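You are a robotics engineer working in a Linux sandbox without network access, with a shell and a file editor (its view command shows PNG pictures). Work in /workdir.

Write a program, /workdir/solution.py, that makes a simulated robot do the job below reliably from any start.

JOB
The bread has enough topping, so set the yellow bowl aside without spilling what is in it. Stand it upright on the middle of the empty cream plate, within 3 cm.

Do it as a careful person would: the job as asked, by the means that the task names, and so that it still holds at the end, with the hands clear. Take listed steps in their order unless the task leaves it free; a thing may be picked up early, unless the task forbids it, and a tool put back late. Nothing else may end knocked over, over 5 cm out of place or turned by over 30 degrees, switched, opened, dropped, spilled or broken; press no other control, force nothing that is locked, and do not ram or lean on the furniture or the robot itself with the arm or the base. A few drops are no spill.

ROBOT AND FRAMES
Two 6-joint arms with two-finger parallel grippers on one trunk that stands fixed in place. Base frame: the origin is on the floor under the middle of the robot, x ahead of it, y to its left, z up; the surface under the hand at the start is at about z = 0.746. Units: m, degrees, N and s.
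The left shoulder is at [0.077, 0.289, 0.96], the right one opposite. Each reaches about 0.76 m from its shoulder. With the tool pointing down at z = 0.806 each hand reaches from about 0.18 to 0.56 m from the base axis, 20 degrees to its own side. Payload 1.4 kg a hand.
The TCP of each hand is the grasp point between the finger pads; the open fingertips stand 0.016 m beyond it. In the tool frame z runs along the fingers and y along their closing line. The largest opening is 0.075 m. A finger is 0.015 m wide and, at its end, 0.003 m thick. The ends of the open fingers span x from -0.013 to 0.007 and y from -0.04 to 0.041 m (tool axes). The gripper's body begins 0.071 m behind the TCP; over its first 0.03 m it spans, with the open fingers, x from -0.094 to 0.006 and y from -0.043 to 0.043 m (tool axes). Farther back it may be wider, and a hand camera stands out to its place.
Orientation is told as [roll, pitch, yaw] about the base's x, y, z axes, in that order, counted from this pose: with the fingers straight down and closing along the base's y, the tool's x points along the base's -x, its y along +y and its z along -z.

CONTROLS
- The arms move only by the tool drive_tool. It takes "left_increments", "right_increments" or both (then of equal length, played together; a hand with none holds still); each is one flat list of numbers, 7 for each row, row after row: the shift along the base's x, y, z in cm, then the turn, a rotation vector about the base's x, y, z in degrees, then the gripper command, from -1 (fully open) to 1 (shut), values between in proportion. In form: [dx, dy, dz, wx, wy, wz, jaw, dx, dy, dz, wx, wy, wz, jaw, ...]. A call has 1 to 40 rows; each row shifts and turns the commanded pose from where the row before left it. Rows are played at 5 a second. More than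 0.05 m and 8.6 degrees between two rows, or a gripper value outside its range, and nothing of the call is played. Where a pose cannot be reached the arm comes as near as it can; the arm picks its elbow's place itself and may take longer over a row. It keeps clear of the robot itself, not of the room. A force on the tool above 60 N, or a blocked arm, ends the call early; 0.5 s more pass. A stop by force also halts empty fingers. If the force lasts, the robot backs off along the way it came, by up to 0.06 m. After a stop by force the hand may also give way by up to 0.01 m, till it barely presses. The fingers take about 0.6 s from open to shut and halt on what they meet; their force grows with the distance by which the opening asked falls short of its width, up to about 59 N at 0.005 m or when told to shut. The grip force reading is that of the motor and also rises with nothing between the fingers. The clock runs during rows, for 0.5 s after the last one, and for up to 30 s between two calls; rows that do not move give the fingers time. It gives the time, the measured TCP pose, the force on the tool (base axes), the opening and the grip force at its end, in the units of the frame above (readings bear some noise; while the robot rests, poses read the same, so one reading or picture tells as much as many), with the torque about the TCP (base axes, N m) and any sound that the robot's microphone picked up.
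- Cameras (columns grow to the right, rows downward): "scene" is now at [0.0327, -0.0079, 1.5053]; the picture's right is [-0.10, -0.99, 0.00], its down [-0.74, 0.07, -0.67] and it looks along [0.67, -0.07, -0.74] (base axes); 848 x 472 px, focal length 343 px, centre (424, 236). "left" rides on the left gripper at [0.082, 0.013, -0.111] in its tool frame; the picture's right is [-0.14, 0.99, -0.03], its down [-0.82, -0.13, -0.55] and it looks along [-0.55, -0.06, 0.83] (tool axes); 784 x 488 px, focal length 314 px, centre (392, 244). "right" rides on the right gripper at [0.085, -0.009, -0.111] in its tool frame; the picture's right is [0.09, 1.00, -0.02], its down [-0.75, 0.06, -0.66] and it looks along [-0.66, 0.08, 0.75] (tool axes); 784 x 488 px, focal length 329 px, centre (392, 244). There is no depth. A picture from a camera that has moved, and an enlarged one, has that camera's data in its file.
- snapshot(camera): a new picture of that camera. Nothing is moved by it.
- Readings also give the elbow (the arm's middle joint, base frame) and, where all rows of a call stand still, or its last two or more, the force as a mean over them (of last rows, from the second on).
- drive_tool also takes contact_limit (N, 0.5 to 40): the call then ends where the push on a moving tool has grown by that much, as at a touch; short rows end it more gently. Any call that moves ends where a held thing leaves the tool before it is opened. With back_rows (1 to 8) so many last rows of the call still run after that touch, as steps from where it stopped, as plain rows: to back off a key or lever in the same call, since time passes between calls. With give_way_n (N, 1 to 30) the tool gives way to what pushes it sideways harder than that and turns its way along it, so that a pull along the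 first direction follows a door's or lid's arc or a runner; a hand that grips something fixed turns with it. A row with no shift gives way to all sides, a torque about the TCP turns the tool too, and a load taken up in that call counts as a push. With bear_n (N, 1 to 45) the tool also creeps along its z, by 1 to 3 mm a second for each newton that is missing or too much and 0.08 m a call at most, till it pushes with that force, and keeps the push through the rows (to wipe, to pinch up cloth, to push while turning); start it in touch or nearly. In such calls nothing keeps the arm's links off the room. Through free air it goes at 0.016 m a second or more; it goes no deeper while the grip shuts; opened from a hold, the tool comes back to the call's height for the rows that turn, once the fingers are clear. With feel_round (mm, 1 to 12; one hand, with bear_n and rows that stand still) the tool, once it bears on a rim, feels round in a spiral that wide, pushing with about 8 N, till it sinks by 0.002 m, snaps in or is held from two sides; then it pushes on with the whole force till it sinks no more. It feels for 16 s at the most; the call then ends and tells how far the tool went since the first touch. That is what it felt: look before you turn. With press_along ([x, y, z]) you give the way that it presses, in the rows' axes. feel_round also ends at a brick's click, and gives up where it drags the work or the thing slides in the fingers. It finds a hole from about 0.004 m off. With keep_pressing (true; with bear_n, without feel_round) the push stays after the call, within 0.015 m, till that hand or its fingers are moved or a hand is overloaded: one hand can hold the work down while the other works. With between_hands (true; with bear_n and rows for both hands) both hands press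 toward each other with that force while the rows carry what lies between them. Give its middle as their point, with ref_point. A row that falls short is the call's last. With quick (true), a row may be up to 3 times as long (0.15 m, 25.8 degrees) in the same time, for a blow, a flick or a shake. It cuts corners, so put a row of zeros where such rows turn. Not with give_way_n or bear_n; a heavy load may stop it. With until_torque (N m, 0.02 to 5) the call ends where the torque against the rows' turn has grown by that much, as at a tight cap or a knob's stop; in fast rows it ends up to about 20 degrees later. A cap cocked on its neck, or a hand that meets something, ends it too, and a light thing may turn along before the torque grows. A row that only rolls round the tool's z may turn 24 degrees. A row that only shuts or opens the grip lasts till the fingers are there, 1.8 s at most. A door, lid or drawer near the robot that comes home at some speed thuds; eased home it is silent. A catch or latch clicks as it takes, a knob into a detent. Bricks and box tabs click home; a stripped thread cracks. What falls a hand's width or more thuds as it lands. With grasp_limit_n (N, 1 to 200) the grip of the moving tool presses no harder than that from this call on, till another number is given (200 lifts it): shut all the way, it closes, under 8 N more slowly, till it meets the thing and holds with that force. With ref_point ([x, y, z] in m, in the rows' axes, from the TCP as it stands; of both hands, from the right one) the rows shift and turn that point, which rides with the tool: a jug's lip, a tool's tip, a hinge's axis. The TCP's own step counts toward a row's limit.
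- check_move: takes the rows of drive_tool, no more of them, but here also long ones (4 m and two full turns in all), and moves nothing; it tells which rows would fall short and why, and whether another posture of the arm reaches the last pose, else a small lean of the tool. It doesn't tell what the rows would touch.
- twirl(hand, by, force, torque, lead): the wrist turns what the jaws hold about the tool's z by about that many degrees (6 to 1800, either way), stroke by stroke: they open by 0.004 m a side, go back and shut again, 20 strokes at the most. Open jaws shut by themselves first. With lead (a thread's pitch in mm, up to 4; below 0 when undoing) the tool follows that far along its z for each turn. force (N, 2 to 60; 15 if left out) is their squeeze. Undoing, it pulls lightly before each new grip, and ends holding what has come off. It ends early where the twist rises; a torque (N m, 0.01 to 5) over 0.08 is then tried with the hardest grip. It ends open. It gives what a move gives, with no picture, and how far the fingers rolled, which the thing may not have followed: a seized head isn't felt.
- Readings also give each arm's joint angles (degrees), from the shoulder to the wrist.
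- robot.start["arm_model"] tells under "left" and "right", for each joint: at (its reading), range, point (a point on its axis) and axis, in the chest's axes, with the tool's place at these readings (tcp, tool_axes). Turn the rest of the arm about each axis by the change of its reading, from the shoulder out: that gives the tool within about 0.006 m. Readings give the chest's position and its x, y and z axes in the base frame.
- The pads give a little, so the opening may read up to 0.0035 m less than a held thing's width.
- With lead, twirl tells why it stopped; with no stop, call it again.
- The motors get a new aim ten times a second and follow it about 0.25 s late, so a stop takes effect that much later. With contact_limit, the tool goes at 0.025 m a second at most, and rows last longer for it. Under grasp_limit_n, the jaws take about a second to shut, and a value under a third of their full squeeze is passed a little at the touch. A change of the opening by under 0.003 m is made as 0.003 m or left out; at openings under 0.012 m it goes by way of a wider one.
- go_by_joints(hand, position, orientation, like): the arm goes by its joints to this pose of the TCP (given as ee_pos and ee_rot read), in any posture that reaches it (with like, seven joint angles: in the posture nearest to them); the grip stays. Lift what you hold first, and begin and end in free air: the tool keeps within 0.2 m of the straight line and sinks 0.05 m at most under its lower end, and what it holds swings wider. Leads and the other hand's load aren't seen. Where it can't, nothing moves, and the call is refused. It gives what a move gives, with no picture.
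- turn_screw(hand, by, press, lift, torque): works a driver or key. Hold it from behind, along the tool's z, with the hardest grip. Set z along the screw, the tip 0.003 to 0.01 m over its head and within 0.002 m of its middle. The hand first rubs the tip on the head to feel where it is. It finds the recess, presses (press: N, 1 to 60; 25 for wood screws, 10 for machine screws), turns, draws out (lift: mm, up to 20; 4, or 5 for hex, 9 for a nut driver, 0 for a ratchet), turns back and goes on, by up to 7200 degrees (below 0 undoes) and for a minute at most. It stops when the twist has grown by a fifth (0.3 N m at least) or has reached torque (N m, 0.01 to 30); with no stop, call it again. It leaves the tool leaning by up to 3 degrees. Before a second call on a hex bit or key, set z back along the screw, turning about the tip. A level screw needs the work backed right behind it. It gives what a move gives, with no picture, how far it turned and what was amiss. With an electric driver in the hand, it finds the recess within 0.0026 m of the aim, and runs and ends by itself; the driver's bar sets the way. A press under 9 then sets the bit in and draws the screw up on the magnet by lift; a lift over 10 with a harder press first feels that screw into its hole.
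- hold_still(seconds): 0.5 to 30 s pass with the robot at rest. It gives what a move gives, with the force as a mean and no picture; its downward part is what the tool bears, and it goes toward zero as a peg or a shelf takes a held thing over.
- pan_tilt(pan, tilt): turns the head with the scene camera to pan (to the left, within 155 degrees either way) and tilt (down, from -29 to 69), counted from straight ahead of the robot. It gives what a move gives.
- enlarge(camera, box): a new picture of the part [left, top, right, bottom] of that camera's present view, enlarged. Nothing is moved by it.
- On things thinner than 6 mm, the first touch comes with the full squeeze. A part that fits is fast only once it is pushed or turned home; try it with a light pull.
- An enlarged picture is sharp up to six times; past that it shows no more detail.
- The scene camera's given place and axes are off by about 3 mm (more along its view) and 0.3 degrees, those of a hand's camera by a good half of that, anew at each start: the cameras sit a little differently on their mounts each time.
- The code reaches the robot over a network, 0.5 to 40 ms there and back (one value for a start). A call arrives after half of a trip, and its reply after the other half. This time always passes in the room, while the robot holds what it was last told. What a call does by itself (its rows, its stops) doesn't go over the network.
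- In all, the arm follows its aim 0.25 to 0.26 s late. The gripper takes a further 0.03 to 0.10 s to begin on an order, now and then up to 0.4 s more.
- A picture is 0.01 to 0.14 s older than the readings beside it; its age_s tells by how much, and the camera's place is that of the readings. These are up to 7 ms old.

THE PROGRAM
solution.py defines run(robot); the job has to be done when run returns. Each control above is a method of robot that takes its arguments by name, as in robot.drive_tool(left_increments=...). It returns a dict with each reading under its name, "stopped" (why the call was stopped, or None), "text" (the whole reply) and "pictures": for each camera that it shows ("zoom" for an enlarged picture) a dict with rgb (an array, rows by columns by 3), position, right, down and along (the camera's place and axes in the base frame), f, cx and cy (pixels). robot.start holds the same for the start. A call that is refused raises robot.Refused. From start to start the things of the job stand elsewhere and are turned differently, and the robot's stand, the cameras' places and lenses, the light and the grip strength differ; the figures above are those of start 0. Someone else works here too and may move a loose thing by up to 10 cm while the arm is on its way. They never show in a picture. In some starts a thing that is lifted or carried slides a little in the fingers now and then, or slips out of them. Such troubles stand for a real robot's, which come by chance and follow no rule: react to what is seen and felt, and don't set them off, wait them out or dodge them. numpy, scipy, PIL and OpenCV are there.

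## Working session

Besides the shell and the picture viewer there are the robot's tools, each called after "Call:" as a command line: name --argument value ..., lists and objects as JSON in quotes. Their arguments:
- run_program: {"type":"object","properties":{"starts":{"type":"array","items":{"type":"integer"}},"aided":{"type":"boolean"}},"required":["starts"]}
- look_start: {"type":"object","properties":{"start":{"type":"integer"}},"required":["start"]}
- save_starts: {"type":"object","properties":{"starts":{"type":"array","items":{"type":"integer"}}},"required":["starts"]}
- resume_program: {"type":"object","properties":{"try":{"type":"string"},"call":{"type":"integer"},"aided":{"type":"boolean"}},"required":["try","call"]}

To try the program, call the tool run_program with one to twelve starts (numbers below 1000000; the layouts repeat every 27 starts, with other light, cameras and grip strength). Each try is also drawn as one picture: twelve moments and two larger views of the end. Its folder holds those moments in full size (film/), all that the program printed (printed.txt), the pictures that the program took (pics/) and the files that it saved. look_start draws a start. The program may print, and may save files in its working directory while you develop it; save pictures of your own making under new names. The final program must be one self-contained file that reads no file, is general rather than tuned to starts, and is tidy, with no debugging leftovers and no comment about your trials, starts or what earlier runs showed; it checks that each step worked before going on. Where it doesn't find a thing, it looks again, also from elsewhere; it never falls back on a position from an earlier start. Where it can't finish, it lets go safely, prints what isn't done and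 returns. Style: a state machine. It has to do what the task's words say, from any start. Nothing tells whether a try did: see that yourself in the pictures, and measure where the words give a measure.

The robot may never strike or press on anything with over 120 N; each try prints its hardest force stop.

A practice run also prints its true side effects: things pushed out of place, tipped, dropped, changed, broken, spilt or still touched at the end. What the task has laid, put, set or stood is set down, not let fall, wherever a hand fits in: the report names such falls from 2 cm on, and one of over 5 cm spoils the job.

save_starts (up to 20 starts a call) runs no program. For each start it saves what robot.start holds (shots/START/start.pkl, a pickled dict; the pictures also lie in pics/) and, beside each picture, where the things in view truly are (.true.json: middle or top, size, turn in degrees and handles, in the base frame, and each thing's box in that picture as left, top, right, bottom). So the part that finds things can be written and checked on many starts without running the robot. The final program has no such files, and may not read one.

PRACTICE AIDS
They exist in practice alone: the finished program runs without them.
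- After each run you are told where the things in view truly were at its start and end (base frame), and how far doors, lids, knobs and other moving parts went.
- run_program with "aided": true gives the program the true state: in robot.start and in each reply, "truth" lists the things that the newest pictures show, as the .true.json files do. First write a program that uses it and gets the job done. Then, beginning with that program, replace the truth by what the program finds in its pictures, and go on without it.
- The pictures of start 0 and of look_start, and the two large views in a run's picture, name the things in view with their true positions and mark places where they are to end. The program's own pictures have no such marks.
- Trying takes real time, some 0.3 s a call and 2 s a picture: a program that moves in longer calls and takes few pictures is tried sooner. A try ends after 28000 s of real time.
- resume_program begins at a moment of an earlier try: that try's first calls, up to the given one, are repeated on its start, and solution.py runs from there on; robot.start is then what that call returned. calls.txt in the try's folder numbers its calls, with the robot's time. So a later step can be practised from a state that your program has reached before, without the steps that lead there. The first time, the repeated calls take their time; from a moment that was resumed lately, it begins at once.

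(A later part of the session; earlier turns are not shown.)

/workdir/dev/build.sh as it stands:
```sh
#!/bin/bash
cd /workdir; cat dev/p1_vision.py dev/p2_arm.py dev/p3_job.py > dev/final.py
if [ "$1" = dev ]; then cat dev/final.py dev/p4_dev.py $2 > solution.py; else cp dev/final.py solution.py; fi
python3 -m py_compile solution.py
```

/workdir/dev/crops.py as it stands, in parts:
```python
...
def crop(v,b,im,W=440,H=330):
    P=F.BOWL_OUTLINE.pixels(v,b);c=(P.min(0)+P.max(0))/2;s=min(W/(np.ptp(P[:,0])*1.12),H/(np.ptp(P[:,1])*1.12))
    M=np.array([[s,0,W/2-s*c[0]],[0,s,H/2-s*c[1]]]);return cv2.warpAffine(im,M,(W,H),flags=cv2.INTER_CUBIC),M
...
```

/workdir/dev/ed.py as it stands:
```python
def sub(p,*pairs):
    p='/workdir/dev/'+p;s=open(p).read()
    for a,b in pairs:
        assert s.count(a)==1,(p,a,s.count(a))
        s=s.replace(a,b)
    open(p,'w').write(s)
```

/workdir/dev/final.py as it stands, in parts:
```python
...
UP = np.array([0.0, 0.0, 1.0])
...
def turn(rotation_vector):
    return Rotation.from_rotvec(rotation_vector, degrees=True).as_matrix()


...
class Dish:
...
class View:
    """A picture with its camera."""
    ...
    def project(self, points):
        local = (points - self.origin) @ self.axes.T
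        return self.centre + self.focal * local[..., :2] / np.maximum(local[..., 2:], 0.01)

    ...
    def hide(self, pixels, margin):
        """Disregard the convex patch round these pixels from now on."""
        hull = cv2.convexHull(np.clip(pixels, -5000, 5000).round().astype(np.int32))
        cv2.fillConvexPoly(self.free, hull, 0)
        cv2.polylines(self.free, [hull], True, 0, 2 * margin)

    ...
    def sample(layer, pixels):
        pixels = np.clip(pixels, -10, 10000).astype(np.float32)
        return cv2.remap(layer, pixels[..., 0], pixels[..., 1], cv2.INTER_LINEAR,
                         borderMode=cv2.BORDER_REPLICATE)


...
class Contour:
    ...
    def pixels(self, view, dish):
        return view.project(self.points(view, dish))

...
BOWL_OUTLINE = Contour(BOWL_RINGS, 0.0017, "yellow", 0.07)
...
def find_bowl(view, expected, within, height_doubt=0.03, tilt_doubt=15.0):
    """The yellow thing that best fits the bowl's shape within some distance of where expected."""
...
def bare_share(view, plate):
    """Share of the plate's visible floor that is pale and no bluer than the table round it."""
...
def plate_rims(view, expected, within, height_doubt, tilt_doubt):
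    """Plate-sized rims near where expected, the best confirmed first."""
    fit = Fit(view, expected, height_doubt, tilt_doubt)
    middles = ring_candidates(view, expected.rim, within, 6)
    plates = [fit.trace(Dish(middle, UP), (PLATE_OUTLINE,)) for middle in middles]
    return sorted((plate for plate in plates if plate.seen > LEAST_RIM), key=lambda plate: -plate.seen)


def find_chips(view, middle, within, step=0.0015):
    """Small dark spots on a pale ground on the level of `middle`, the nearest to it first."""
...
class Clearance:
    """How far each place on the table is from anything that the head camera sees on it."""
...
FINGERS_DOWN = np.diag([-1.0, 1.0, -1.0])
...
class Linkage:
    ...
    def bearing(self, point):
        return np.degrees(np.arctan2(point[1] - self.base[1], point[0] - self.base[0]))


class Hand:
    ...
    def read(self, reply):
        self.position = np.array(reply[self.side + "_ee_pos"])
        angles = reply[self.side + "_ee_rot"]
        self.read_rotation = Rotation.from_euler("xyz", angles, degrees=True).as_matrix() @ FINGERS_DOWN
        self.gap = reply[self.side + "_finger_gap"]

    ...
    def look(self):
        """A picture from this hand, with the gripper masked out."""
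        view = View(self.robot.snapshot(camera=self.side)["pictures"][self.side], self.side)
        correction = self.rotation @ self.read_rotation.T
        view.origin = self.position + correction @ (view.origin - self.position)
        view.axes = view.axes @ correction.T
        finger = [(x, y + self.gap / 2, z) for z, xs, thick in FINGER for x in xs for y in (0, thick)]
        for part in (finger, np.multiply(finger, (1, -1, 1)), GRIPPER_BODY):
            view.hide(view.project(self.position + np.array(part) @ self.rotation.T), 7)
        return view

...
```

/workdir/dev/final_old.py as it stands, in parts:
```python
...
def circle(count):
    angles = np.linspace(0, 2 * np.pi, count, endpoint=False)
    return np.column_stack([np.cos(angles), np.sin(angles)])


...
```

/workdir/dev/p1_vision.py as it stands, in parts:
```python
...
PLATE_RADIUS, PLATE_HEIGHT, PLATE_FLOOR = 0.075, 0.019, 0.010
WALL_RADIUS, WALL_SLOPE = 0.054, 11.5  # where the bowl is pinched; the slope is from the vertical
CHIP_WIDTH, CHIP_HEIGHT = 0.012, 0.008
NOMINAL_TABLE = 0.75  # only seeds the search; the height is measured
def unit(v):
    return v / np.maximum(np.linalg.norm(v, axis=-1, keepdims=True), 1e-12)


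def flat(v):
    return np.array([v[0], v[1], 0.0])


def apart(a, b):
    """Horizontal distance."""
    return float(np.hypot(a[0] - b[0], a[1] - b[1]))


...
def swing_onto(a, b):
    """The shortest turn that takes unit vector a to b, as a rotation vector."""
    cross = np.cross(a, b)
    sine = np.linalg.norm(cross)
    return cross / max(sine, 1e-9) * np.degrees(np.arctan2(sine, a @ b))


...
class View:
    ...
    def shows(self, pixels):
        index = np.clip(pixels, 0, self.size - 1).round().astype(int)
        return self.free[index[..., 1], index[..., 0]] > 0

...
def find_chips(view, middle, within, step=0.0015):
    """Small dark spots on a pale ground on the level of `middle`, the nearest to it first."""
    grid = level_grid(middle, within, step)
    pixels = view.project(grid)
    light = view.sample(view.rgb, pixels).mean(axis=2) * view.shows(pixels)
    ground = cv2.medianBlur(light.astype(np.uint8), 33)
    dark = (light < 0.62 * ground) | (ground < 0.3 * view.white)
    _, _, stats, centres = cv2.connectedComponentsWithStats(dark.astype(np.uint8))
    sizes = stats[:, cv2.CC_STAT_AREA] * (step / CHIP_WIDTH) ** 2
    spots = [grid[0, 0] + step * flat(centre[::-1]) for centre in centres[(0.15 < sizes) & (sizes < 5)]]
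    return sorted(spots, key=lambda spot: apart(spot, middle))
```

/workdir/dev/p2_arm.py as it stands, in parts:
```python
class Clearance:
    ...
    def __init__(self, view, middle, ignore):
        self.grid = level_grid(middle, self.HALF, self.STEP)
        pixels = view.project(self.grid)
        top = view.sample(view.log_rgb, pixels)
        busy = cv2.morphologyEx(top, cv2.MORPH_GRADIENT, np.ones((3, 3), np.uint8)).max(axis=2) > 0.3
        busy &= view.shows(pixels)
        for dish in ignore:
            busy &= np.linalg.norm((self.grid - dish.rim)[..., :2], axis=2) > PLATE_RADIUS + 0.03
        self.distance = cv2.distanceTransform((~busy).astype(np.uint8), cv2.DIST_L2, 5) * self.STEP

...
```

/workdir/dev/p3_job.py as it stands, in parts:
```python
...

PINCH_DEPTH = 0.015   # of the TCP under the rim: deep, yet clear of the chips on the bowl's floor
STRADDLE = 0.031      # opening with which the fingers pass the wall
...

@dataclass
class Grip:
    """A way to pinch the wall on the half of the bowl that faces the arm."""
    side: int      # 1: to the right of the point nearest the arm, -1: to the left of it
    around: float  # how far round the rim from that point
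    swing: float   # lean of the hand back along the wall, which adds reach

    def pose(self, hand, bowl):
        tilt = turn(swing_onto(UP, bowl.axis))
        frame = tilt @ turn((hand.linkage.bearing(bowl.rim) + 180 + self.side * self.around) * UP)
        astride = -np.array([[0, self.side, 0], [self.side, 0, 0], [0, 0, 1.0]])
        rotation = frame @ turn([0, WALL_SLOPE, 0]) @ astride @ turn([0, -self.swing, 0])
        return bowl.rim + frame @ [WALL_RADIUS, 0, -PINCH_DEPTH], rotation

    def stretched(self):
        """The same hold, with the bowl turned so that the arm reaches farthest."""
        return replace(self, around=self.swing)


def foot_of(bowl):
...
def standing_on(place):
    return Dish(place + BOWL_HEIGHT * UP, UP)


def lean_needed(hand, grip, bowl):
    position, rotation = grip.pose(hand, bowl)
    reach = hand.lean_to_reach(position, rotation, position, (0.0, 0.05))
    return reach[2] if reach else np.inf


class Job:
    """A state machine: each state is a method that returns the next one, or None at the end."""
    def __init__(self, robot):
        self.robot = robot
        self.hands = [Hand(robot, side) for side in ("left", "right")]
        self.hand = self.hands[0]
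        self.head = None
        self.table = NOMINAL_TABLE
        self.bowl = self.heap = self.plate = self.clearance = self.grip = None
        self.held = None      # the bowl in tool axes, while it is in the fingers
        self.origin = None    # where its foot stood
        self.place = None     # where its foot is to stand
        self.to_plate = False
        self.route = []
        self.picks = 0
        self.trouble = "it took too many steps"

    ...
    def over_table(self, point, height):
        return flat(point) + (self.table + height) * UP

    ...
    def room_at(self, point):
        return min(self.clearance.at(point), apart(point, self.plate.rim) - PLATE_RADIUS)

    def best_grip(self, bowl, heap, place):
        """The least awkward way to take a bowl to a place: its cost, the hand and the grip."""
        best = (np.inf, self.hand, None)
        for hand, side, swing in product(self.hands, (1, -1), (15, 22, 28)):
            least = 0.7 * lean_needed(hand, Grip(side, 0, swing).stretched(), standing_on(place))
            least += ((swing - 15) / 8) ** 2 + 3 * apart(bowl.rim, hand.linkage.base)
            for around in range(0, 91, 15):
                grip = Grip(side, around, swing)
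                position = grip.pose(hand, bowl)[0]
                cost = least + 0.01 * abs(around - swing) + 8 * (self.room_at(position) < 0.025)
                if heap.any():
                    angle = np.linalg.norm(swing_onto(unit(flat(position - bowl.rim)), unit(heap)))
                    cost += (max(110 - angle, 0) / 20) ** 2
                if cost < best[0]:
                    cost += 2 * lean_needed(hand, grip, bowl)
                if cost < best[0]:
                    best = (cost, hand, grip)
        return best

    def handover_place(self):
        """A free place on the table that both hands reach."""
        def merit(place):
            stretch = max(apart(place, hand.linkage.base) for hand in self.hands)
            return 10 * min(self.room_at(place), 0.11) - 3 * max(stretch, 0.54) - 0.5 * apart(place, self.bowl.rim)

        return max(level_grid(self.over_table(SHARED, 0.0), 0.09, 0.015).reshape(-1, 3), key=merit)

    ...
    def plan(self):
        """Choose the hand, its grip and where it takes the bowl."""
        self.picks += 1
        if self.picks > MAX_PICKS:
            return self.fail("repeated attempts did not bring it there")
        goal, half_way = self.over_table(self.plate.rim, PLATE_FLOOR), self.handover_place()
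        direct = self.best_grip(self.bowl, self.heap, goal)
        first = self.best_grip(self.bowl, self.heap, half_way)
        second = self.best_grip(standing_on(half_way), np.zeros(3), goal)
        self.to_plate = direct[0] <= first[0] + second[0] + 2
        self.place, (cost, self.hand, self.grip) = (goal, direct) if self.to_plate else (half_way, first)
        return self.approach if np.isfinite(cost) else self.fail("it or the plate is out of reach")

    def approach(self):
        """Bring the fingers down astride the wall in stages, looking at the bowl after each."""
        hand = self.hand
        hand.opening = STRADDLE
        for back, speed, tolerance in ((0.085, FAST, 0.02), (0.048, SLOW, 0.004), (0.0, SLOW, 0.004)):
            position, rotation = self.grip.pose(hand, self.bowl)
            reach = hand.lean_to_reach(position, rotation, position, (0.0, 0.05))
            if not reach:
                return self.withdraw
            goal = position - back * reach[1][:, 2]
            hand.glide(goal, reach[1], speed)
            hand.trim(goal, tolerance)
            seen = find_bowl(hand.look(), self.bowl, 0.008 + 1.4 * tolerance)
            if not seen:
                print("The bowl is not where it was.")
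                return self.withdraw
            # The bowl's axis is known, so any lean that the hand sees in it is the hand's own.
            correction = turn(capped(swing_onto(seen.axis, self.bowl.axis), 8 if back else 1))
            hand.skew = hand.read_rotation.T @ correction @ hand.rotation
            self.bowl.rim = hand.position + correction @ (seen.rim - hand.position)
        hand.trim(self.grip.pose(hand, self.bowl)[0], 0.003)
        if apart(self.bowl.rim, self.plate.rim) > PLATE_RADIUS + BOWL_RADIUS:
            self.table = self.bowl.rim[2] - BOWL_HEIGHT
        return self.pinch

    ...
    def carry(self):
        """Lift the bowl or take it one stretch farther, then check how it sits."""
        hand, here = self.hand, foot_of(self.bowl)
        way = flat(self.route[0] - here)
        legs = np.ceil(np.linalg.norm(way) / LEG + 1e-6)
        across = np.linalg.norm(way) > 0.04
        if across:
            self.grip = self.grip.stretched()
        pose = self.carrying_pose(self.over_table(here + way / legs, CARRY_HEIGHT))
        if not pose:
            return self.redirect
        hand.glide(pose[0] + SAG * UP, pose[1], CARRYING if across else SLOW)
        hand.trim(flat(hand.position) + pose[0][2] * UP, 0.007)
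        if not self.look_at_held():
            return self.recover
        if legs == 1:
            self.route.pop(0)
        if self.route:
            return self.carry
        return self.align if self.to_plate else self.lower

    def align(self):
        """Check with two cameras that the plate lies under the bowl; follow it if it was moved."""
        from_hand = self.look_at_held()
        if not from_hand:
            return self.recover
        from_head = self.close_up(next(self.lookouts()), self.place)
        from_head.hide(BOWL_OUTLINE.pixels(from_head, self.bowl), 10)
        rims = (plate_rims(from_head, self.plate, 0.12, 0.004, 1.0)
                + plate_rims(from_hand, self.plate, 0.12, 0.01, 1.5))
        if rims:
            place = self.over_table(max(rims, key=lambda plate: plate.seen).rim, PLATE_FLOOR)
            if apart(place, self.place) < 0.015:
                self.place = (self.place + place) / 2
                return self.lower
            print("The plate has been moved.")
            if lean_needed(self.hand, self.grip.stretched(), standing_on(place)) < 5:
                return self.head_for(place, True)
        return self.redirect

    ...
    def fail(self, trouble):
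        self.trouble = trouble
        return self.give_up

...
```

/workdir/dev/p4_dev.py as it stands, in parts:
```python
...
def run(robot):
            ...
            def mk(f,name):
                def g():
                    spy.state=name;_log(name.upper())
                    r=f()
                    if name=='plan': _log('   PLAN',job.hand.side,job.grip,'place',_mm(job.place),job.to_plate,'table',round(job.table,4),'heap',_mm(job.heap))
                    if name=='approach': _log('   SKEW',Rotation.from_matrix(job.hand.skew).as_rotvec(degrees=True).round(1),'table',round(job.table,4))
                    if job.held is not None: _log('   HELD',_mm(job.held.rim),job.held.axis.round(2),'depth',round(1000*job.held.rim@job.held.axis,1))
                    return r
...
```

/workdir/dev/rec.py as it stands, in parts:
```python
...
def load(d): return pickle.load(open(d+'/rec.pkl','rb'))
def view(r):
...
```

```bash
cd /workdir && python3 - <<'EOF'
import sys;sys.path.insert(0,'dev')
from ed import sub
sub('p3_job.py',("for around in range(0, 91, 15):","for around in range(0, 121, 15):"),
("cost += (max(110 - angle, 0) / 20) ** 2","cost += (max(170 - angle, 0) / 32) ** 2"),
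("PINCH_DEPTH = 0.015 ","PINCH_DEPTH = 0.014 "))
EOF
dev/build.sh; cat > dev/evalplan.py <<'EOF'
import sys,pickle,time,re,glob;sys.path.insert(0,'/workdir/dev')
from final import *
class R: start=pickle.load(open('/workdir/shots/0/start.pkl','rb'))
class Cl:
    def at(s,p): return 0.2
L={}
for d in glob.glob('/workdir/runs/02[5-9]*'):
    t=open(d+'/log.txt').read()
    m=re.search(r'bowl \[(\S+), (\S+), (\S+)\] t\S+ y(\S+)',t);p=re.search(r'plate_rims \[(\S+), (\S+), ',t)
    L[int(d.split('start')[1])%27]=[float(x) for x in (m[1],m[2],m[4],p[1],p[2])]
def plan(b,hd,p):
    j=Job(R);j.table=0.746;j.clearance=Cl();j.plate=Dish(np.array([*p,0.765]),UP);out='';worst=180
    for k in range(4):
        j.bowl=standing_on(np.array([*b,0.746]));j.heap=turn(hd*UP)@[0.02,0,0]
        t=time.time();s=j.plan()
        if s!=j.approach: return out+' FAIL',0,9
        g=j.grip;pd=j.hand.linkage.bearing(j.bowl.rim)+180+g.side*g.around
        a=abs((pd-hd+180)%360-180);worst=min(worst,a)
        out+=f' {j.hand.side[0]}({g.side},{g.around},{g.swing}) a{a:.0f} lean{lean_needed(j.hand,g,j.bowl)}/{lean_needed(j.hand,g.stretched(),standing_on(j.place))} {time.time()-t:.1f}s'
        if j.to_plate: return out,worst,k+1
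        hd+=j.hand.linkage.bearing(j.place)+180+g.side*g.swing-pd;b=j.place[:2]
    return out+' LOOP',0,9
for n in sorted(L):
    x,y,yaw,px,py=L[n]
    for d in eval(sys.argv[1]):
        print(n,d,*plan((x/1e3,y/1e3),yaw-45+d,(px/1e3,py/1e3))[:1])
EOF
python3 dev/evalplan.py '[0,90,180,270]'
```

```text
0 0  r(1,60,22) a163 lean0/2 4.0s
0 90  r(1,75,28) a88 lean0/0 4.8s
0 180  r(-1,75,28) a152 lean0/0 4.4s
0 270  r(-1,15,22) a178 lean0/2 4.0s
1 0  l(-1,15,15) a172 lean0/0 0.4s
1 90  l(1,45,15) a158 lean0/0 0.4s
1 180  r(1,75,15) a171 lean0/0 0.9s l(1,75,15) a155 lean0/0 0.4s
1 270  l(-1,75,22) a142 lean0/0 0.7s
2 0  r(-1,120,15) a171 lean0/0 3.8s l(1,30,15) a158 lean0/0 0.4s
2 90  r(-1,30,15) a171 lean0/0 3.8s l(1,30,15) a158 lean0/0 0.4s
2 180  r(1,30,15) a159 lean0/0 4.0s l(1,75,15) a143 lean0/0 0.5s
2 270  r(1,120,15) a159 lean0/0 4.0s l(1,75,15) a143 lean0/0 0.5s
3 0  r(1,90,22) a124 lean0/0 3.4s l(1,90,22) a121 lean0/0 0.7s
3 90  r(-1,90,22) a146 lean0/0 3.1s l(1,15,15) a180 lean0/0 0.5s
3 180  r(-1,15,15) a161 lean0/0 3.1s l(1,15,15) a158 lean0/0 0.5s
3 270  r(1,45,15) a169 lean0/0 2.7s l(1,75,15) a158 lean0/0 0.5s
5 0  r(1,60,15) a171 lean0/0 1.3s l(1,75,15) a158 lean0/0 0.5s
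5 90  r(1,120,22) a141 lean0/0 2.0s l(1,90,22) a136 lean0/0 0.6s
5 180  l(-1,30,22) a163 lean0/0 0.8s
5 270  l(1,30,22) a167 lean0/0 0.8s
6 0  r(1,90,22) a167 lean0/0 4.1s
6 90  r(-1,120,22) a133 lean0/0 4.2s
6 180  r(-1,60,22) a163 lean0/0 4.1s
6 270  r(1,15,22) a178 lean0/0 4.1s
7 0  r(1,120,15) a123 lean0/0 4.3s l(1,90,22) a122 lean0/0 0.6s
7 90  r(-1,75,15) a162 lean0/0 4.2s l(1,30,15) a167 lean0/0 0.4s
7 180  r(-1,15,15) a168 lean0/0 4.0s l(1,60,15) a167 lean0/0 0.4s
7 270  r(1,75,15) a168 lean0/0 4.0s l(1,75,15) a152 lean0/0 0.4s
8 0  l(1,15,15) a159 lean0/0 0.3s
8 90  r(1,45,15) a161 lean0/0 1.0s l(1,75,15) a151 lean0/0 0.4s
8 180  r(1,90,22) a116 lean0/0 1.6s r(1,75,15) a169 lean0/0 0.5s l(1,75,15) a159 lean0/0 0.3s
8 270  l(-1,15,15) a141 lean0/0 0.5s
9 0  r(1,60,15) a163 lean0/0 3.3s l(1,75,15) a152 lean0/0 0.4s
9 90  r(1,90,22) a103 lean0/0 3.4s r(1,90,15) a171 lean0/0 0.5s l(1,75,15) a160 lean0/0 0.3s
9 180  r(-1,75,15) a152 lean0/0 3.4s l(1,15,15) a167 lean0/0 0.3s
9 270  r(-1,15,15) a178 lean0/0 3.2s l(1,45,15) a167 lean0/0 0.3s
10 0  r(1,90,22) a146 lean0/0 1.9s l(1,90,22) a142 lean0/0 0.7s
10 90  l(-1,45,22) a142 lean0/0 0.9s
10 180  l(1,15,22) a172 lean0/0 0.5s
10 270  l(1,45,22) a128 lean0/0 1.0s
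11 0  l(1,30,28) a164 lean0/0 0.6s
11 90  r(1,30,15) a170 lean0/0 1.0s l(1,75,15) a155 lean0/0 0.2s
11 180  r(1,105,15) a155 lean0/0 1.8s l(1,75,15) a140 lean0/0 0.3s
11 270  l(-1,45,28) a149 lean0/0 0.9s
12 0  r(-1,30,15) a171 lean0/0 3.8s l(1,30,15) a158 lean0/0 0.3s
12 90  r(1,30,15) a159 lean0/0 3.8s l(1,75,15) a143 lean0/0 0.3s
12 180  r(1,120,15) a159 lean0/0 3.9s l(1,75,15) a143 lean0/0 0.4s
12 270  r(-1,120,15) a171 lean0/0 3.9s l(1,30,15) a158 lean0/0 0.3s
13 0  l(-1,15,15) a168 lean0/0 0.4s
13 90  l(1,60,15) a153 lean0/0 0.4s
13 180  r(1,90,15) a166 lean0/0 1.0s l(1,75,15) a150 lean0/0 0.5s
13 270  l(-1,60,15) a147 lean0/0 0.5s
```

```bash
cd /workdir && python3 - <<'EOF'
import sys;sys.path.insert(0,'dev')
from ed import sub
s=open('dev/p3_job.py').read()
a=s.index('    def best_grip(');b=s.index('    def handover_place(')
s=s[:a]+'''    def best_move(self, bowl, heap, place):
        """The least awkward way to take a bowl to a place, with the fingers far from its heap."""
        best = Move(np.inf)
        for hand, side, swing in product(self.hands, (1, -1), (15, 22, 28)):
            put = Grip(side, swing, swing)  # with the bowl turned like this the arm reaches farthest
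            least = 0.7 * lean_needed(hand, put, standing_on(place))
            least += ((swing - 15) / 8) ** 2 + 3 * apart(bowl.rim, hand.linkage.base)
            for around in range(0, 121, 15):
                pick = replace(put, around=around)
                position = pick.pose(hand, bowl)[0]
                from_heap = np.linalg.norm(swing_onto(unit(flat(position - bowl.rim)), unit(heap)))
                cost = least + 0.01 * abs(around - swing) + 8 * (self.room_at(position) < 0.025)
                cost += heap.any() * (max(170 - from_heap, 0) / 32) ** 2
                if cost < best.cost:
                    cost += 2 * lean_needed(hand, pick, bowl)
                if cost < best.cost:
                    best = Move(cost, hand, pick, put, place)
        return best

    def best_relay(self, goal):
        """The first of two moves that take the bowl to the goal, with the cost of both."""
        first = self.best_move(self.bowl, self.heap, self.handover_place())
        if not first.hand:
            return first
        waiting = standing_on(first.place)
        heap_in_tool = self.heap @ first.pick.pose(first.hand, self.bowl)[1]

        def relay(put):
            second = self.best_move(waiting, put.pose(first.hand, waiting)[1] @ heap_in_tool, goal)
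            extra = 2 + 0.01 * abs(put.around - first.pick.around) + lean_needed(first.hand, put, waiting)
            return replace(first, put=put, cost=first.cost + second.cost + extra)

        return min(relay(replace(first.put, around=around)) for around in (0, 30, 60, 90))

'''+s[b:]
a=s.index('        goal, half_way = self.over_table');b=s.index('    def approach(')
s=s[:a]+'''        goal = self.over_table(self.plate.rim, PLATE_FLOOR)
        self.move = min(self.best_move(self.bowl, self.heap, goal), self.best_relay(goal))
        if not np.isfinite(self.move.cost):
            return self.fail("it or the plate is out of reach")
        self.hand, self.grip = self.move.hand, self.move.pick
        self.place, self.to_plate = self.move.place, self.move.place is goal
        return self.approach

'''+s[b:]
open('dev/p3_job.py','w').write(s)
sub('p3_job.py',('''
    def stretched(self):
        """The same hold, with the bowl turned so that the arm reaches farthest."""
        return replace(self, around=self.swing)
''','''

@dataclass
class Move:
    """A way to take the bowl to a place. The cost tells how awkward it is."""
    cost: float
    hand: Hand = None
    pick: Grip = None
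    put: Grip = None  # the same hold, with the bowl turned
    place: np.ndarray = None

    def __lt__(self, other):
        return self.cost < other.cost
'''),
("self.grip = self.grip.stretched()","self.grip = self.move.put"),
("lean_needed(self.hand, self.grip.stretched(), standing_on(place))","lean_needed(self.hand, self.move.put, standing_on(place))"),
("self.clearance = self.grip = None","self.clearance = self.move = self.grip = None"))
sub('p4_dev.py',("job.grip,'place'","job.grip,'put',job.move.put.around,'place'"))
sub('evalplan.py',("g.stretched()","j.move.put"),("g.side*g.swing-pd","g.side*j.move.put.around-pd"),("a{a:.0f}","a{a:.0f} put{j.move.put.around}"))
EOF
dev/build.sh; python3 dev/evalplan.py '[0,45,90,135,180,225,270,315]' > /tmp/plan.txt; awk '{ok=1; for(i=3;i<=NF;i++) if($i ~ /^a[0-9]/ && substr($i,2)+0<135) ok=0; if(!ok||NF>12) print}' /tmp/plan.txt; wc -l /tmp/plan.txt; awk 'NF>8' /tmp/plan.txt | wc -l
```

```text
0 45  r(1,75,28) a133 put28 lean0/0 5.0s
0 90  r(1,75,28) a88 put28 lean0/0 5.2s
0 135  r(-1,75,28) a107 put28 lean0/0 5.0s
2 315  r(-1,120,15) a126 put60 lean0/0 4.2s l(-1,30,15) a172 put15 lean0/0 1.0s
3 0  r(1,90,22) a124 put0 lean0/0 4.5s l(1,90,22) a143 put22 lean0/0 1.6s
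3 45  r(-1,90,22) a101 put30 lean0/0 4.1s l(-1,30,15) a172 put15 lean0/0 1.2s
5 90  l(-1,60,28) a103 put28 lean0/0 2.8s
5 315  l(1,30,22) a122 put22 lean0/0 1.9s
6 90  r(-1,120,22) a133 put22 lean0/0 3.9s
7 0  r(1,120,15) a123 put90 lean0/0 5.2s l(-1,90,22) a133 put22 lean0/0 1.6s
8 180  l(-1,60,28) a96 put28 lean0/0 2.6s
8 225  l(-1,45,22) a126 put22 lean0/0 1.6s
9 90  r(1,90,22) a103 put90 lean0/0 4.4s l(-1,90,22) a148 put22 lean0/0 1.0s
9 135  r(-1,90,22) a122 put90 lean0/0 4.2s l(-1,60,15) a163 put15 lean0/0 0.8s
10 45  l(-1,45,22) a97 put22 lean0/0 2.6s
10 270  l(1,45,22) a128 put22 lean0/0 2.0s
11 225  l(-1,45,28) a104 put28 lean0/0 2.3s
12 225  r(-1,120,15) a126 put90 lean0/0 4.2s l(-1,60,15) a172 put15 lean0/0 0.6s
13 135  l(1,75,22) a123 put22 lean0/0 1.6s
13 225  l(-1,75,22) a117 put22 lean0/0 2.0s
104 /tmp/plan.txt
51
```

```bash
cd /workdir && cat > dev/evalchips.py <<'EOF'
import sys,json,glob,re;sys.path.insert(0,'/workdir/dev')
from final import *
from PIL import Image
def load(f):
    j=json.load(open(f[:-4]+'.json'));j['rgb']=np.array(Image.open(f).convert('RGB'));return j
for pat in sys.argv[1:]:
  for d in sorted(glob.glob('/workdir/runs/'+pat)):
    F=sorted(glob.glob(d+'/pics/*_scene.png'))[1:]
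    if len(F)<2: continue
    S=[]
    for f in (F[0],F[-1]):
        v=View(load(f));b=find_bowl(v,Dish(np.array([0.49,0,0.8]),UP),0.6,0.003,3.0)
        if b: v.hide(BOWL_OUTLINE.pixels(v,b),1)
        S.append(find_chips(v,np.array([0.53,0,0.753]),0.32))
    new=[s for s in S[1] if all(apart(s,o)>0.015 for o in S[0])]
    print(d.split('/')[-1],len(S[0]),len(S[1]),[(round(s[0]*1000),round(s[1]*1000)) for s in new])
EOF
python3 -c "
import json;print(json.load(open('/workdir/runs/026_start10/pics/005_scene.json')))"; python3 dev/evalchips.py '0*' 2>&1 | tail -70
```

```text
{'position': [0.0293, -0.0, 1.4936], 'right': [-0.0005, -1.0, 0.0], 'down': [-0.8099, 0.0004, -0.5865], 'along': [0.5865, -0.0003, -0.8099], 'f': 312.4, 'cx': 424.0, 'cy': 236.0, 'age_s': 0.028}
005_start4 11 15 [(718, -84), (759, -139), (780, -154), (817, -179)]
006_start0 10 10 [(770, -181), (776, -274)]
006_start3 9 9 []
006_start7 19 19 [(749, -113), (218, -51), (741, -247), (789, -258)]
007_start3 13 13 []
007_start4 12 15 [(717, -83), (747, -27), (714, -174), (812, -58), (779, -154), (822, -177)]
013_start0 6 11 [(685, -66), (660, -124), (687, -108), (770, -10), (803, -45), (775, -134)]
013_start31 12 13 [(713, -175), (716, -214), (219, 6)]
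014_start29 17 15 []
014_start33 15 13 [(781, -251)]
014_start36 19 17 [(762, -10), (830, -31)]
015_start33 15 13 [(781, -251)]
015_start36 19 17 [(762, -10), (830, -31)]
021_start30 14 20 [(692, -7), (667, -134), (704, -126), (669, -175), (754, -98), (686, -192), (812, 34), (740, -194)]
021_start84 10 11 [(588, 153), (788, 50)]
022_start111 14 27 [(557, -51), (683, -22), (737, 34), (736, -82), (536, -231), (735, -133), (509, -246), (759, -121), (764, -138), (751, -176), (722, -258), (674, -300), (694, -300), (791, -258)]
022_start138 9 16 [(606, -94), (672, -111), (672, -162), (578, -258), (547, -269)]
022_start30 12 21 [(659, -144), (713, -119), (730, -132), (695, -182), (668, -213), (813, 33), (724, -210), (771, -171), (779, -160), (700, -261), (816, -201)]
022_start84 9 9 []
023_start111 14 12 []
023_start138 12 18 [(586, 142), (716, -33), (583, -229), (515, -248), (696, -212), (818, -12), (825, -65), (842, -135)]
023_start30 12 15 [(528, -36), (493, 6), (643, -13), (617, -82)]
023_start84 10 10 [(788, 50)]
024_start0 7 7 [(770, -178)]
024_start1 24 25 [(818, -57), (224, -9), (223, 41), (227, -67)]
024_start2 14 14 [(695, -60), (800, -44)]
024_start5 16 15 [(770, -12)]
025_start1 20 23 [(711, -43), (759, -169), (779, -192), (771, -213)]
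025_start2 14 14 [(694, -94)]
025_start3 9 7 []
025_start6 20 24 [(779, -148), (846, -139), (840, -155), (787, -254), (805, -274), (797, -296)]
025_start7 18 19 []
025_start8 15 16 [(734, -148), (808, -120), (847, -142)]
026_start10 17 21 [(742, -23), (736, -68), (767, -82), (840, -9)]
026_start11 15 18 [(715, -66), (822, -85), (780, -249)]
026_start12 21 18 [(718, -109)]
026_start13 18 19 [(752, -31), (767, 14)]
026_start27 13 14 [(764, -157), (802, -259)]
026_start28 21 20 [(750, -28)]
026_start30 15 16 [(800, -22)]
026_start32 17 18 [(751, -196)]
026_start33 13 15 [(812, -156), (841, -149), (790, -294)]
026_start34 21 19 []
026_start35 13 14 [(790, -13), (822, -206)]
026_start9 11 13 [(783, -21), (785, -165)]
027_start13 18 18 []
027_start7 20 20 []
```

```bash
cd /workdir && cat > dev/evalchips.py <<'EOF'
import sys,json,glob,re;sys.path.insert(0,'/workdir/dev')
from final import *
from PIL import Image
from multiprocessing import Pool
def load(f):
    j=json.load(open(f[:-4]+'.json'));j['rgb']=np.array(Image.open(f).convert('RGB'));return j
def one(d):
    F=sorted(glob.glob(d+'/pics/*_scene.png'))[1:]
    if len(F)<2: return
    S=[];cl=None
    for f in (F[0],F[-1]):
        v=View(load(f));b=find_bowl(v,Dish(np.array([0.49,0,0.8]),UP),0.6,0.003,3.0)
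        if b: v.hide(BOWL_OUTLINE.pixels(v,b),1)
        if cl is None:
            p=[r for r in plate_rims(v,Dish(np.array([0.49,0,0.769]),UP),0.55,0.003,1.0) if bare_share(v,r)>0.85][0]
            cl=Clearance(v,np.array([0.49,0,0.75]),(b,p))
            top=v.sample(v.rgb,v.project(cl.grid)).copy();top[cl.distance==0]=(255,0,0);top[(cl.distance>0.05)&(cl.distance<0.057)]=(0,200,0)
            Image.fromarray(top[::-1,::-1].astype(np.uint8)[20:200]).resize((480,360),0).save('/tmp/cl_'+d.split('/')[-1]+'.png')
        S.append(find_chips(v,np.array([0.49,0,0.753]),0.35))
    new=[s for s in S[1] if cl.at(s)>0.02]
    return d.split('/')[-1],[(round(s[0]*1000),round(s[1]*1000),'' if all(apart(s,o)>0.015 for o in S[0]) else 'old') for s in new]
D=[d for pat in sys.argv[1:] for d in sorted(glob.glob('/workdir/runs/'+pat))]
for r in Pool(4).map(one,D):
    if r and r[1]: print(*r)
EOF
python3 dev/evalchips.py '0*' 2>&1 | tail -70; python3 - <<'EOF'
from PIL import Image;import glob
F=sorted(glob.glob('/tmp/cl_026*'))[:9];M=Image.new('RGB',(1440,1080))
for i,f in enumerate(F): M.paste(Image.open(f),(i%3*480,i//3*360))
M.save('/tmp/m.png');print(F)
EOF
```

```text
013_start0 [(685, -66, ''), (660, -123, ''), (687, -108, ''), (770, -10, ''), (803, -45, '')]
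021_start30 [(692, -7, ''), (666, -134, ''), (704, -126, ''), (686, -192, ''), (754, -98, ''), (740, -194, '')]
021_start84 [(588, 153, '')]
022_start111 [(557, -51, ''), (577, 155, 'old'), (684, -22, ''), (536, -231, ''), (509, -246, ''), (737, 34, ''), (736, -82, ''), (735, -133, ''), (759, -121, ''), (723, -258, ''), (675, -300, ''), (694, -300, ''), (791, -258, '')]
022_start138 [(606, -94, ''), (581, 144, 'old'), (579, -258, ''), (547, -269, '')]
022_start30 [(593, 146, 'old'), (658, -144, ''), (713, -118, ''), (695, -182, ''), (731, -132, ''), (668, -213, ''), (724, -210, ''), (700, -261, '')]
023_start111 [(577, 155, 'old')]
023_start138 [(587, 141, ''), (716, -33, ''), (584, -229, ''), (515, -248, ''), (696, -212, '')]
023_start30 [(494, 6, ''), (528, -36, ''), (617, -81, ''), (643, -13, ''), (592, 146, 'old')]
['/tmp/cl_026_start10.png', '/tmp/cl_026_start11.png', '/tmp/cl_026_start12.png', '/tmp/cl_026_start13.png', '/tmp/cl_026_start27.png', '/tmp/cl_026_start28.png', '/tmp/cl_026_start30.png', '/tmp/cl_026_start32.png', '/tmp/cl_026_start33.png']
```

View /tmp/m.png

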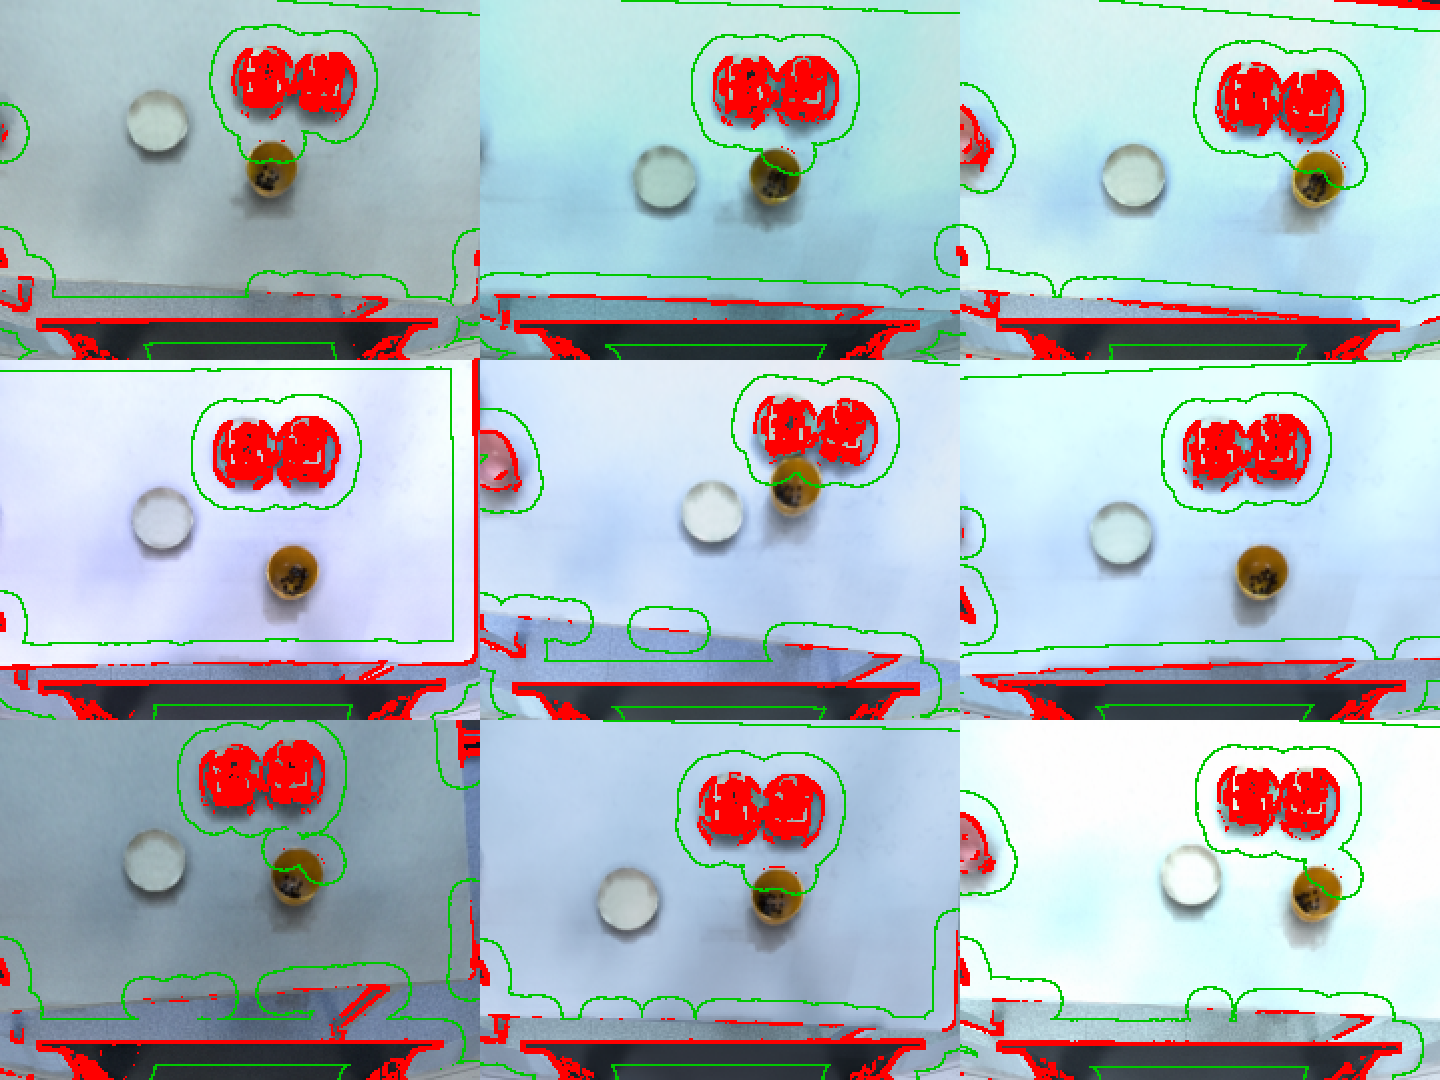

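```bash
cd /workdir && python3 - <<'EOF'
import sys;sys.path.insert(0,'dev')
from ed import sub
sub('p2_arm.py',("        busy &= view.shows(pixels)\n","        busy &= cv2.erode(view.shows(pixels).astype(np.uint8), np.ones((5, 5), np.uint8)) > 0\n"))
sub('p1_vision.py',("light < 0.62 * ground","light < 0.52 * ground"),
('''on the level of `middle`, the nearest to it first."""''','''on the level of `middle`."""'''),
('''    spots = [grid[0, 0] + step * flat(centre[::-1]) for centre in centres[(0.15 < sizes) & (sizes < 5)]]
    return sorted(spots, key=lambda spot: apart(spot, middle))''','''    return [grid[0, 0] + step * flat(centre[::-1]) for centre in centres[(0.15 < sizes) & (sizes < 5)]]'''),
("CHIP_WIDTH, CHIP_HEIGHT = 0.012, 0.008","CHIP_WIDTH = 0.012"))
EOF
dev/build.sh; python3 dev/evalchips.py '0*' 2>&1 | tail -30; grep -h HELD runs/027*/log.txt
```

```text
013_start0 [(685, -66, ''), (687, -108, '')]
021_start30 [(666, -134, ''), (669, -175, ''), (686, -192, ''), (692, -7, ''), (704, -126, ''), (754, -98, '')]
022_start111 [(509, -246, ''), (536, -231, ''), (557, -51, ''), (675, -300, ''), (684, -22, ''), (694, -300, ''), (723, -258, ''), (735, -133, ''), (735, -82, '')]
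022_start138 [(548, -269, ''), (579, -258, ''), (606, -94, ''), (672, -162, ''), (672, -111, '')]
022_start30 [(658, -144, ''), (668, -213, ''), (695, -181, ''), (700, -261, ''), (713, -118, ''), (724, -210, ''), (730, -132, '')]
023_start138 [(515, -247, ''), (521, -90, ''), (583, -230, ''), (697, -212, ''), (716, -32, '')]
023_start30 [(493, 6, ''), (529, -36, ''), (617, -82, ''), (643, -13, '')]
   HELD [-6, 61, 0] [-0.29  0.21 -0.93] depth 15.1
   HELD [-6, 60, -2] [-0.29  0.22 -0.93] depth 16.3
   HELD [-6, 60, 1] [-0.29  0.21 -0.93] depth 13.9
   HELD [-5, 60, 3] [-0.36  0.18 -0.92] depth 10.2
   HELD [-3, 60, 3] [-0.36  0.18 -0.92] depth 8.6
   HELD [-3, 60, 3] [-0.36  0.18 -0.92] depth 8.6
   HELD [-4, 61, 6] [-0.32  0.17 -0.93] depth 6.1
   HELD [-4, 61, 6] [-0.32  0.17 -0.93] depth 6.1
   HELD [-3, 55, -7] [-0.26  0.2  -0.95] depth 18.6
   HELD [-5, 55, -6] [-0.27  0.24 -0.93] depth 19.6
   HELD [-5, 55, -5] [-0.28  0.25 -0.93] depth 19.6
   HELD [-6, 55, -5] [-0.28  0.25 -0.93] depth 19.8
   HELD [-7, 56, -3] [-0.28  0.27 -0.92] depth 19.0
   HELD [-7, 56, -3] [-0.28  0.27 -0.92] depth 19.0
   HELD [-6, -56, -3] [-0.27 -0.2  -0.94] depth 15.0
   HELD [-5, -54, -4] [-0.27 -0.21 -0.94] depth 16.5
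   HELD [-5, -55, -3] [-0.27 -0.21 -0.94] depth 15.7
   HELD [-6, -56, -2] [-0.27 -0.21 -0.94] depth 15.4
   HELD [-6, -56, -3] [-0.27 -0.21 -0.94] depth 15.6
   HELD [-6, -56, -2] [-0.27 -0.21 -0.94] depth 15.1
   HELD [-6, -56, -2] [-0.27 -0.21 -0.94] depth 15.1
```

```bash
cd /workdir && cat dev/calib.py; python3 - <<'EOF'
import sys,json,glob;sys.path.insert(0,'/workdir/dev')
from final import *
from PIL import Image
import pickle
tiles=[]
for n in (0,3,7,10,12,13):
    s=pickle.load(open(f'/workdir/shots/{n}/start.pkl','rb'))
    for side in('left','right'):
        v=View(s['pictures'][side]);p=np.array(s[side+'_ee_pos']);R=Rotation.from_euler('xyz',s[side+'_ee_rot'],degrees=True).as_matrix()@FINGERS_DOWN
        P=np.array([(x,y,0.016) for x in(-0.008,0.005) for y in(-0.0375,0.0375)])
        px=v.project(p+P@R.T);c=px.mean(0).round().astype(int)
        x0,y0=c[0]-160,c[1]-50
        im=np.array(Image.fromarray(s['pictures'][side]['rgb']).crop((x0,y0,x0+320,y0+130)).resize((640,260),Image.BICUBIC))
        for q in px: cv2.circle(im,tuple(((q-[x0,y0]+0.5)*2).round().astype(int)),2,(255,0,0),-1)
        cv2.putText(im,f'{n} {side}',(5,15),0,0.5,(255,0,0));tiles.append(im)
Image.fromarray(np.vstack([np.hstack(tiles[i:i+2]) for i in range(0,12,2)])).save('/tmp/m.png')
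EOF
```

```text
import sys,glob,os;sys.path.insert(0,'/workdir/dev')
from rec import *
exec(sys.argv[1],vars(F))
rows=[]
for d in sorted(glob.glob('/workdir/runs/02[56]*')):
    for i,r in enumerate(load(d)):
        if r['fn']=='find_bowl' and (r['state'] in('approach','pinch') or r['pic']['f']>600):
            v=view(r);b=F.find_bowl(v,*args(r)[:4])
            for k,c in enumerate((F.BOWL_OUTLINE,F.BOWL_MOUTH)):
                m=c.edges(v,b,max(0.003*v.scale(b.rim),2.5));P=m[:,:3]
                res=((m[:,5:]-v.project(P))*m[:,3:5]).sum(1)/v.focal*((P-v.origin)@v.axes[2])*1000
                rows+=[(r['cam']=='scene',k,dd,x) for dd,x in zip((b.rim-P)@b.axis*1000,res)]
A=np.array(rows)
for sc in (0,1):
    a=A[A[:,0]==sc];print('scene' if sc else 'hand','mouth',np.median(a[a[:,1]==1,3]).round(2));a=a[a[:,1]==0]
    print([(lo,int(q.sum()),float(np.median(a[q,3]).round(2))) for lo,hi in zip([-1,1,2,4,8,14,20,26,32,38,42],[1,2,4,8,14,20,26,32,38,42,50]) for q in [(a[:,2]>=lo)&(a[:,2]<hi)] if q.any()])
```

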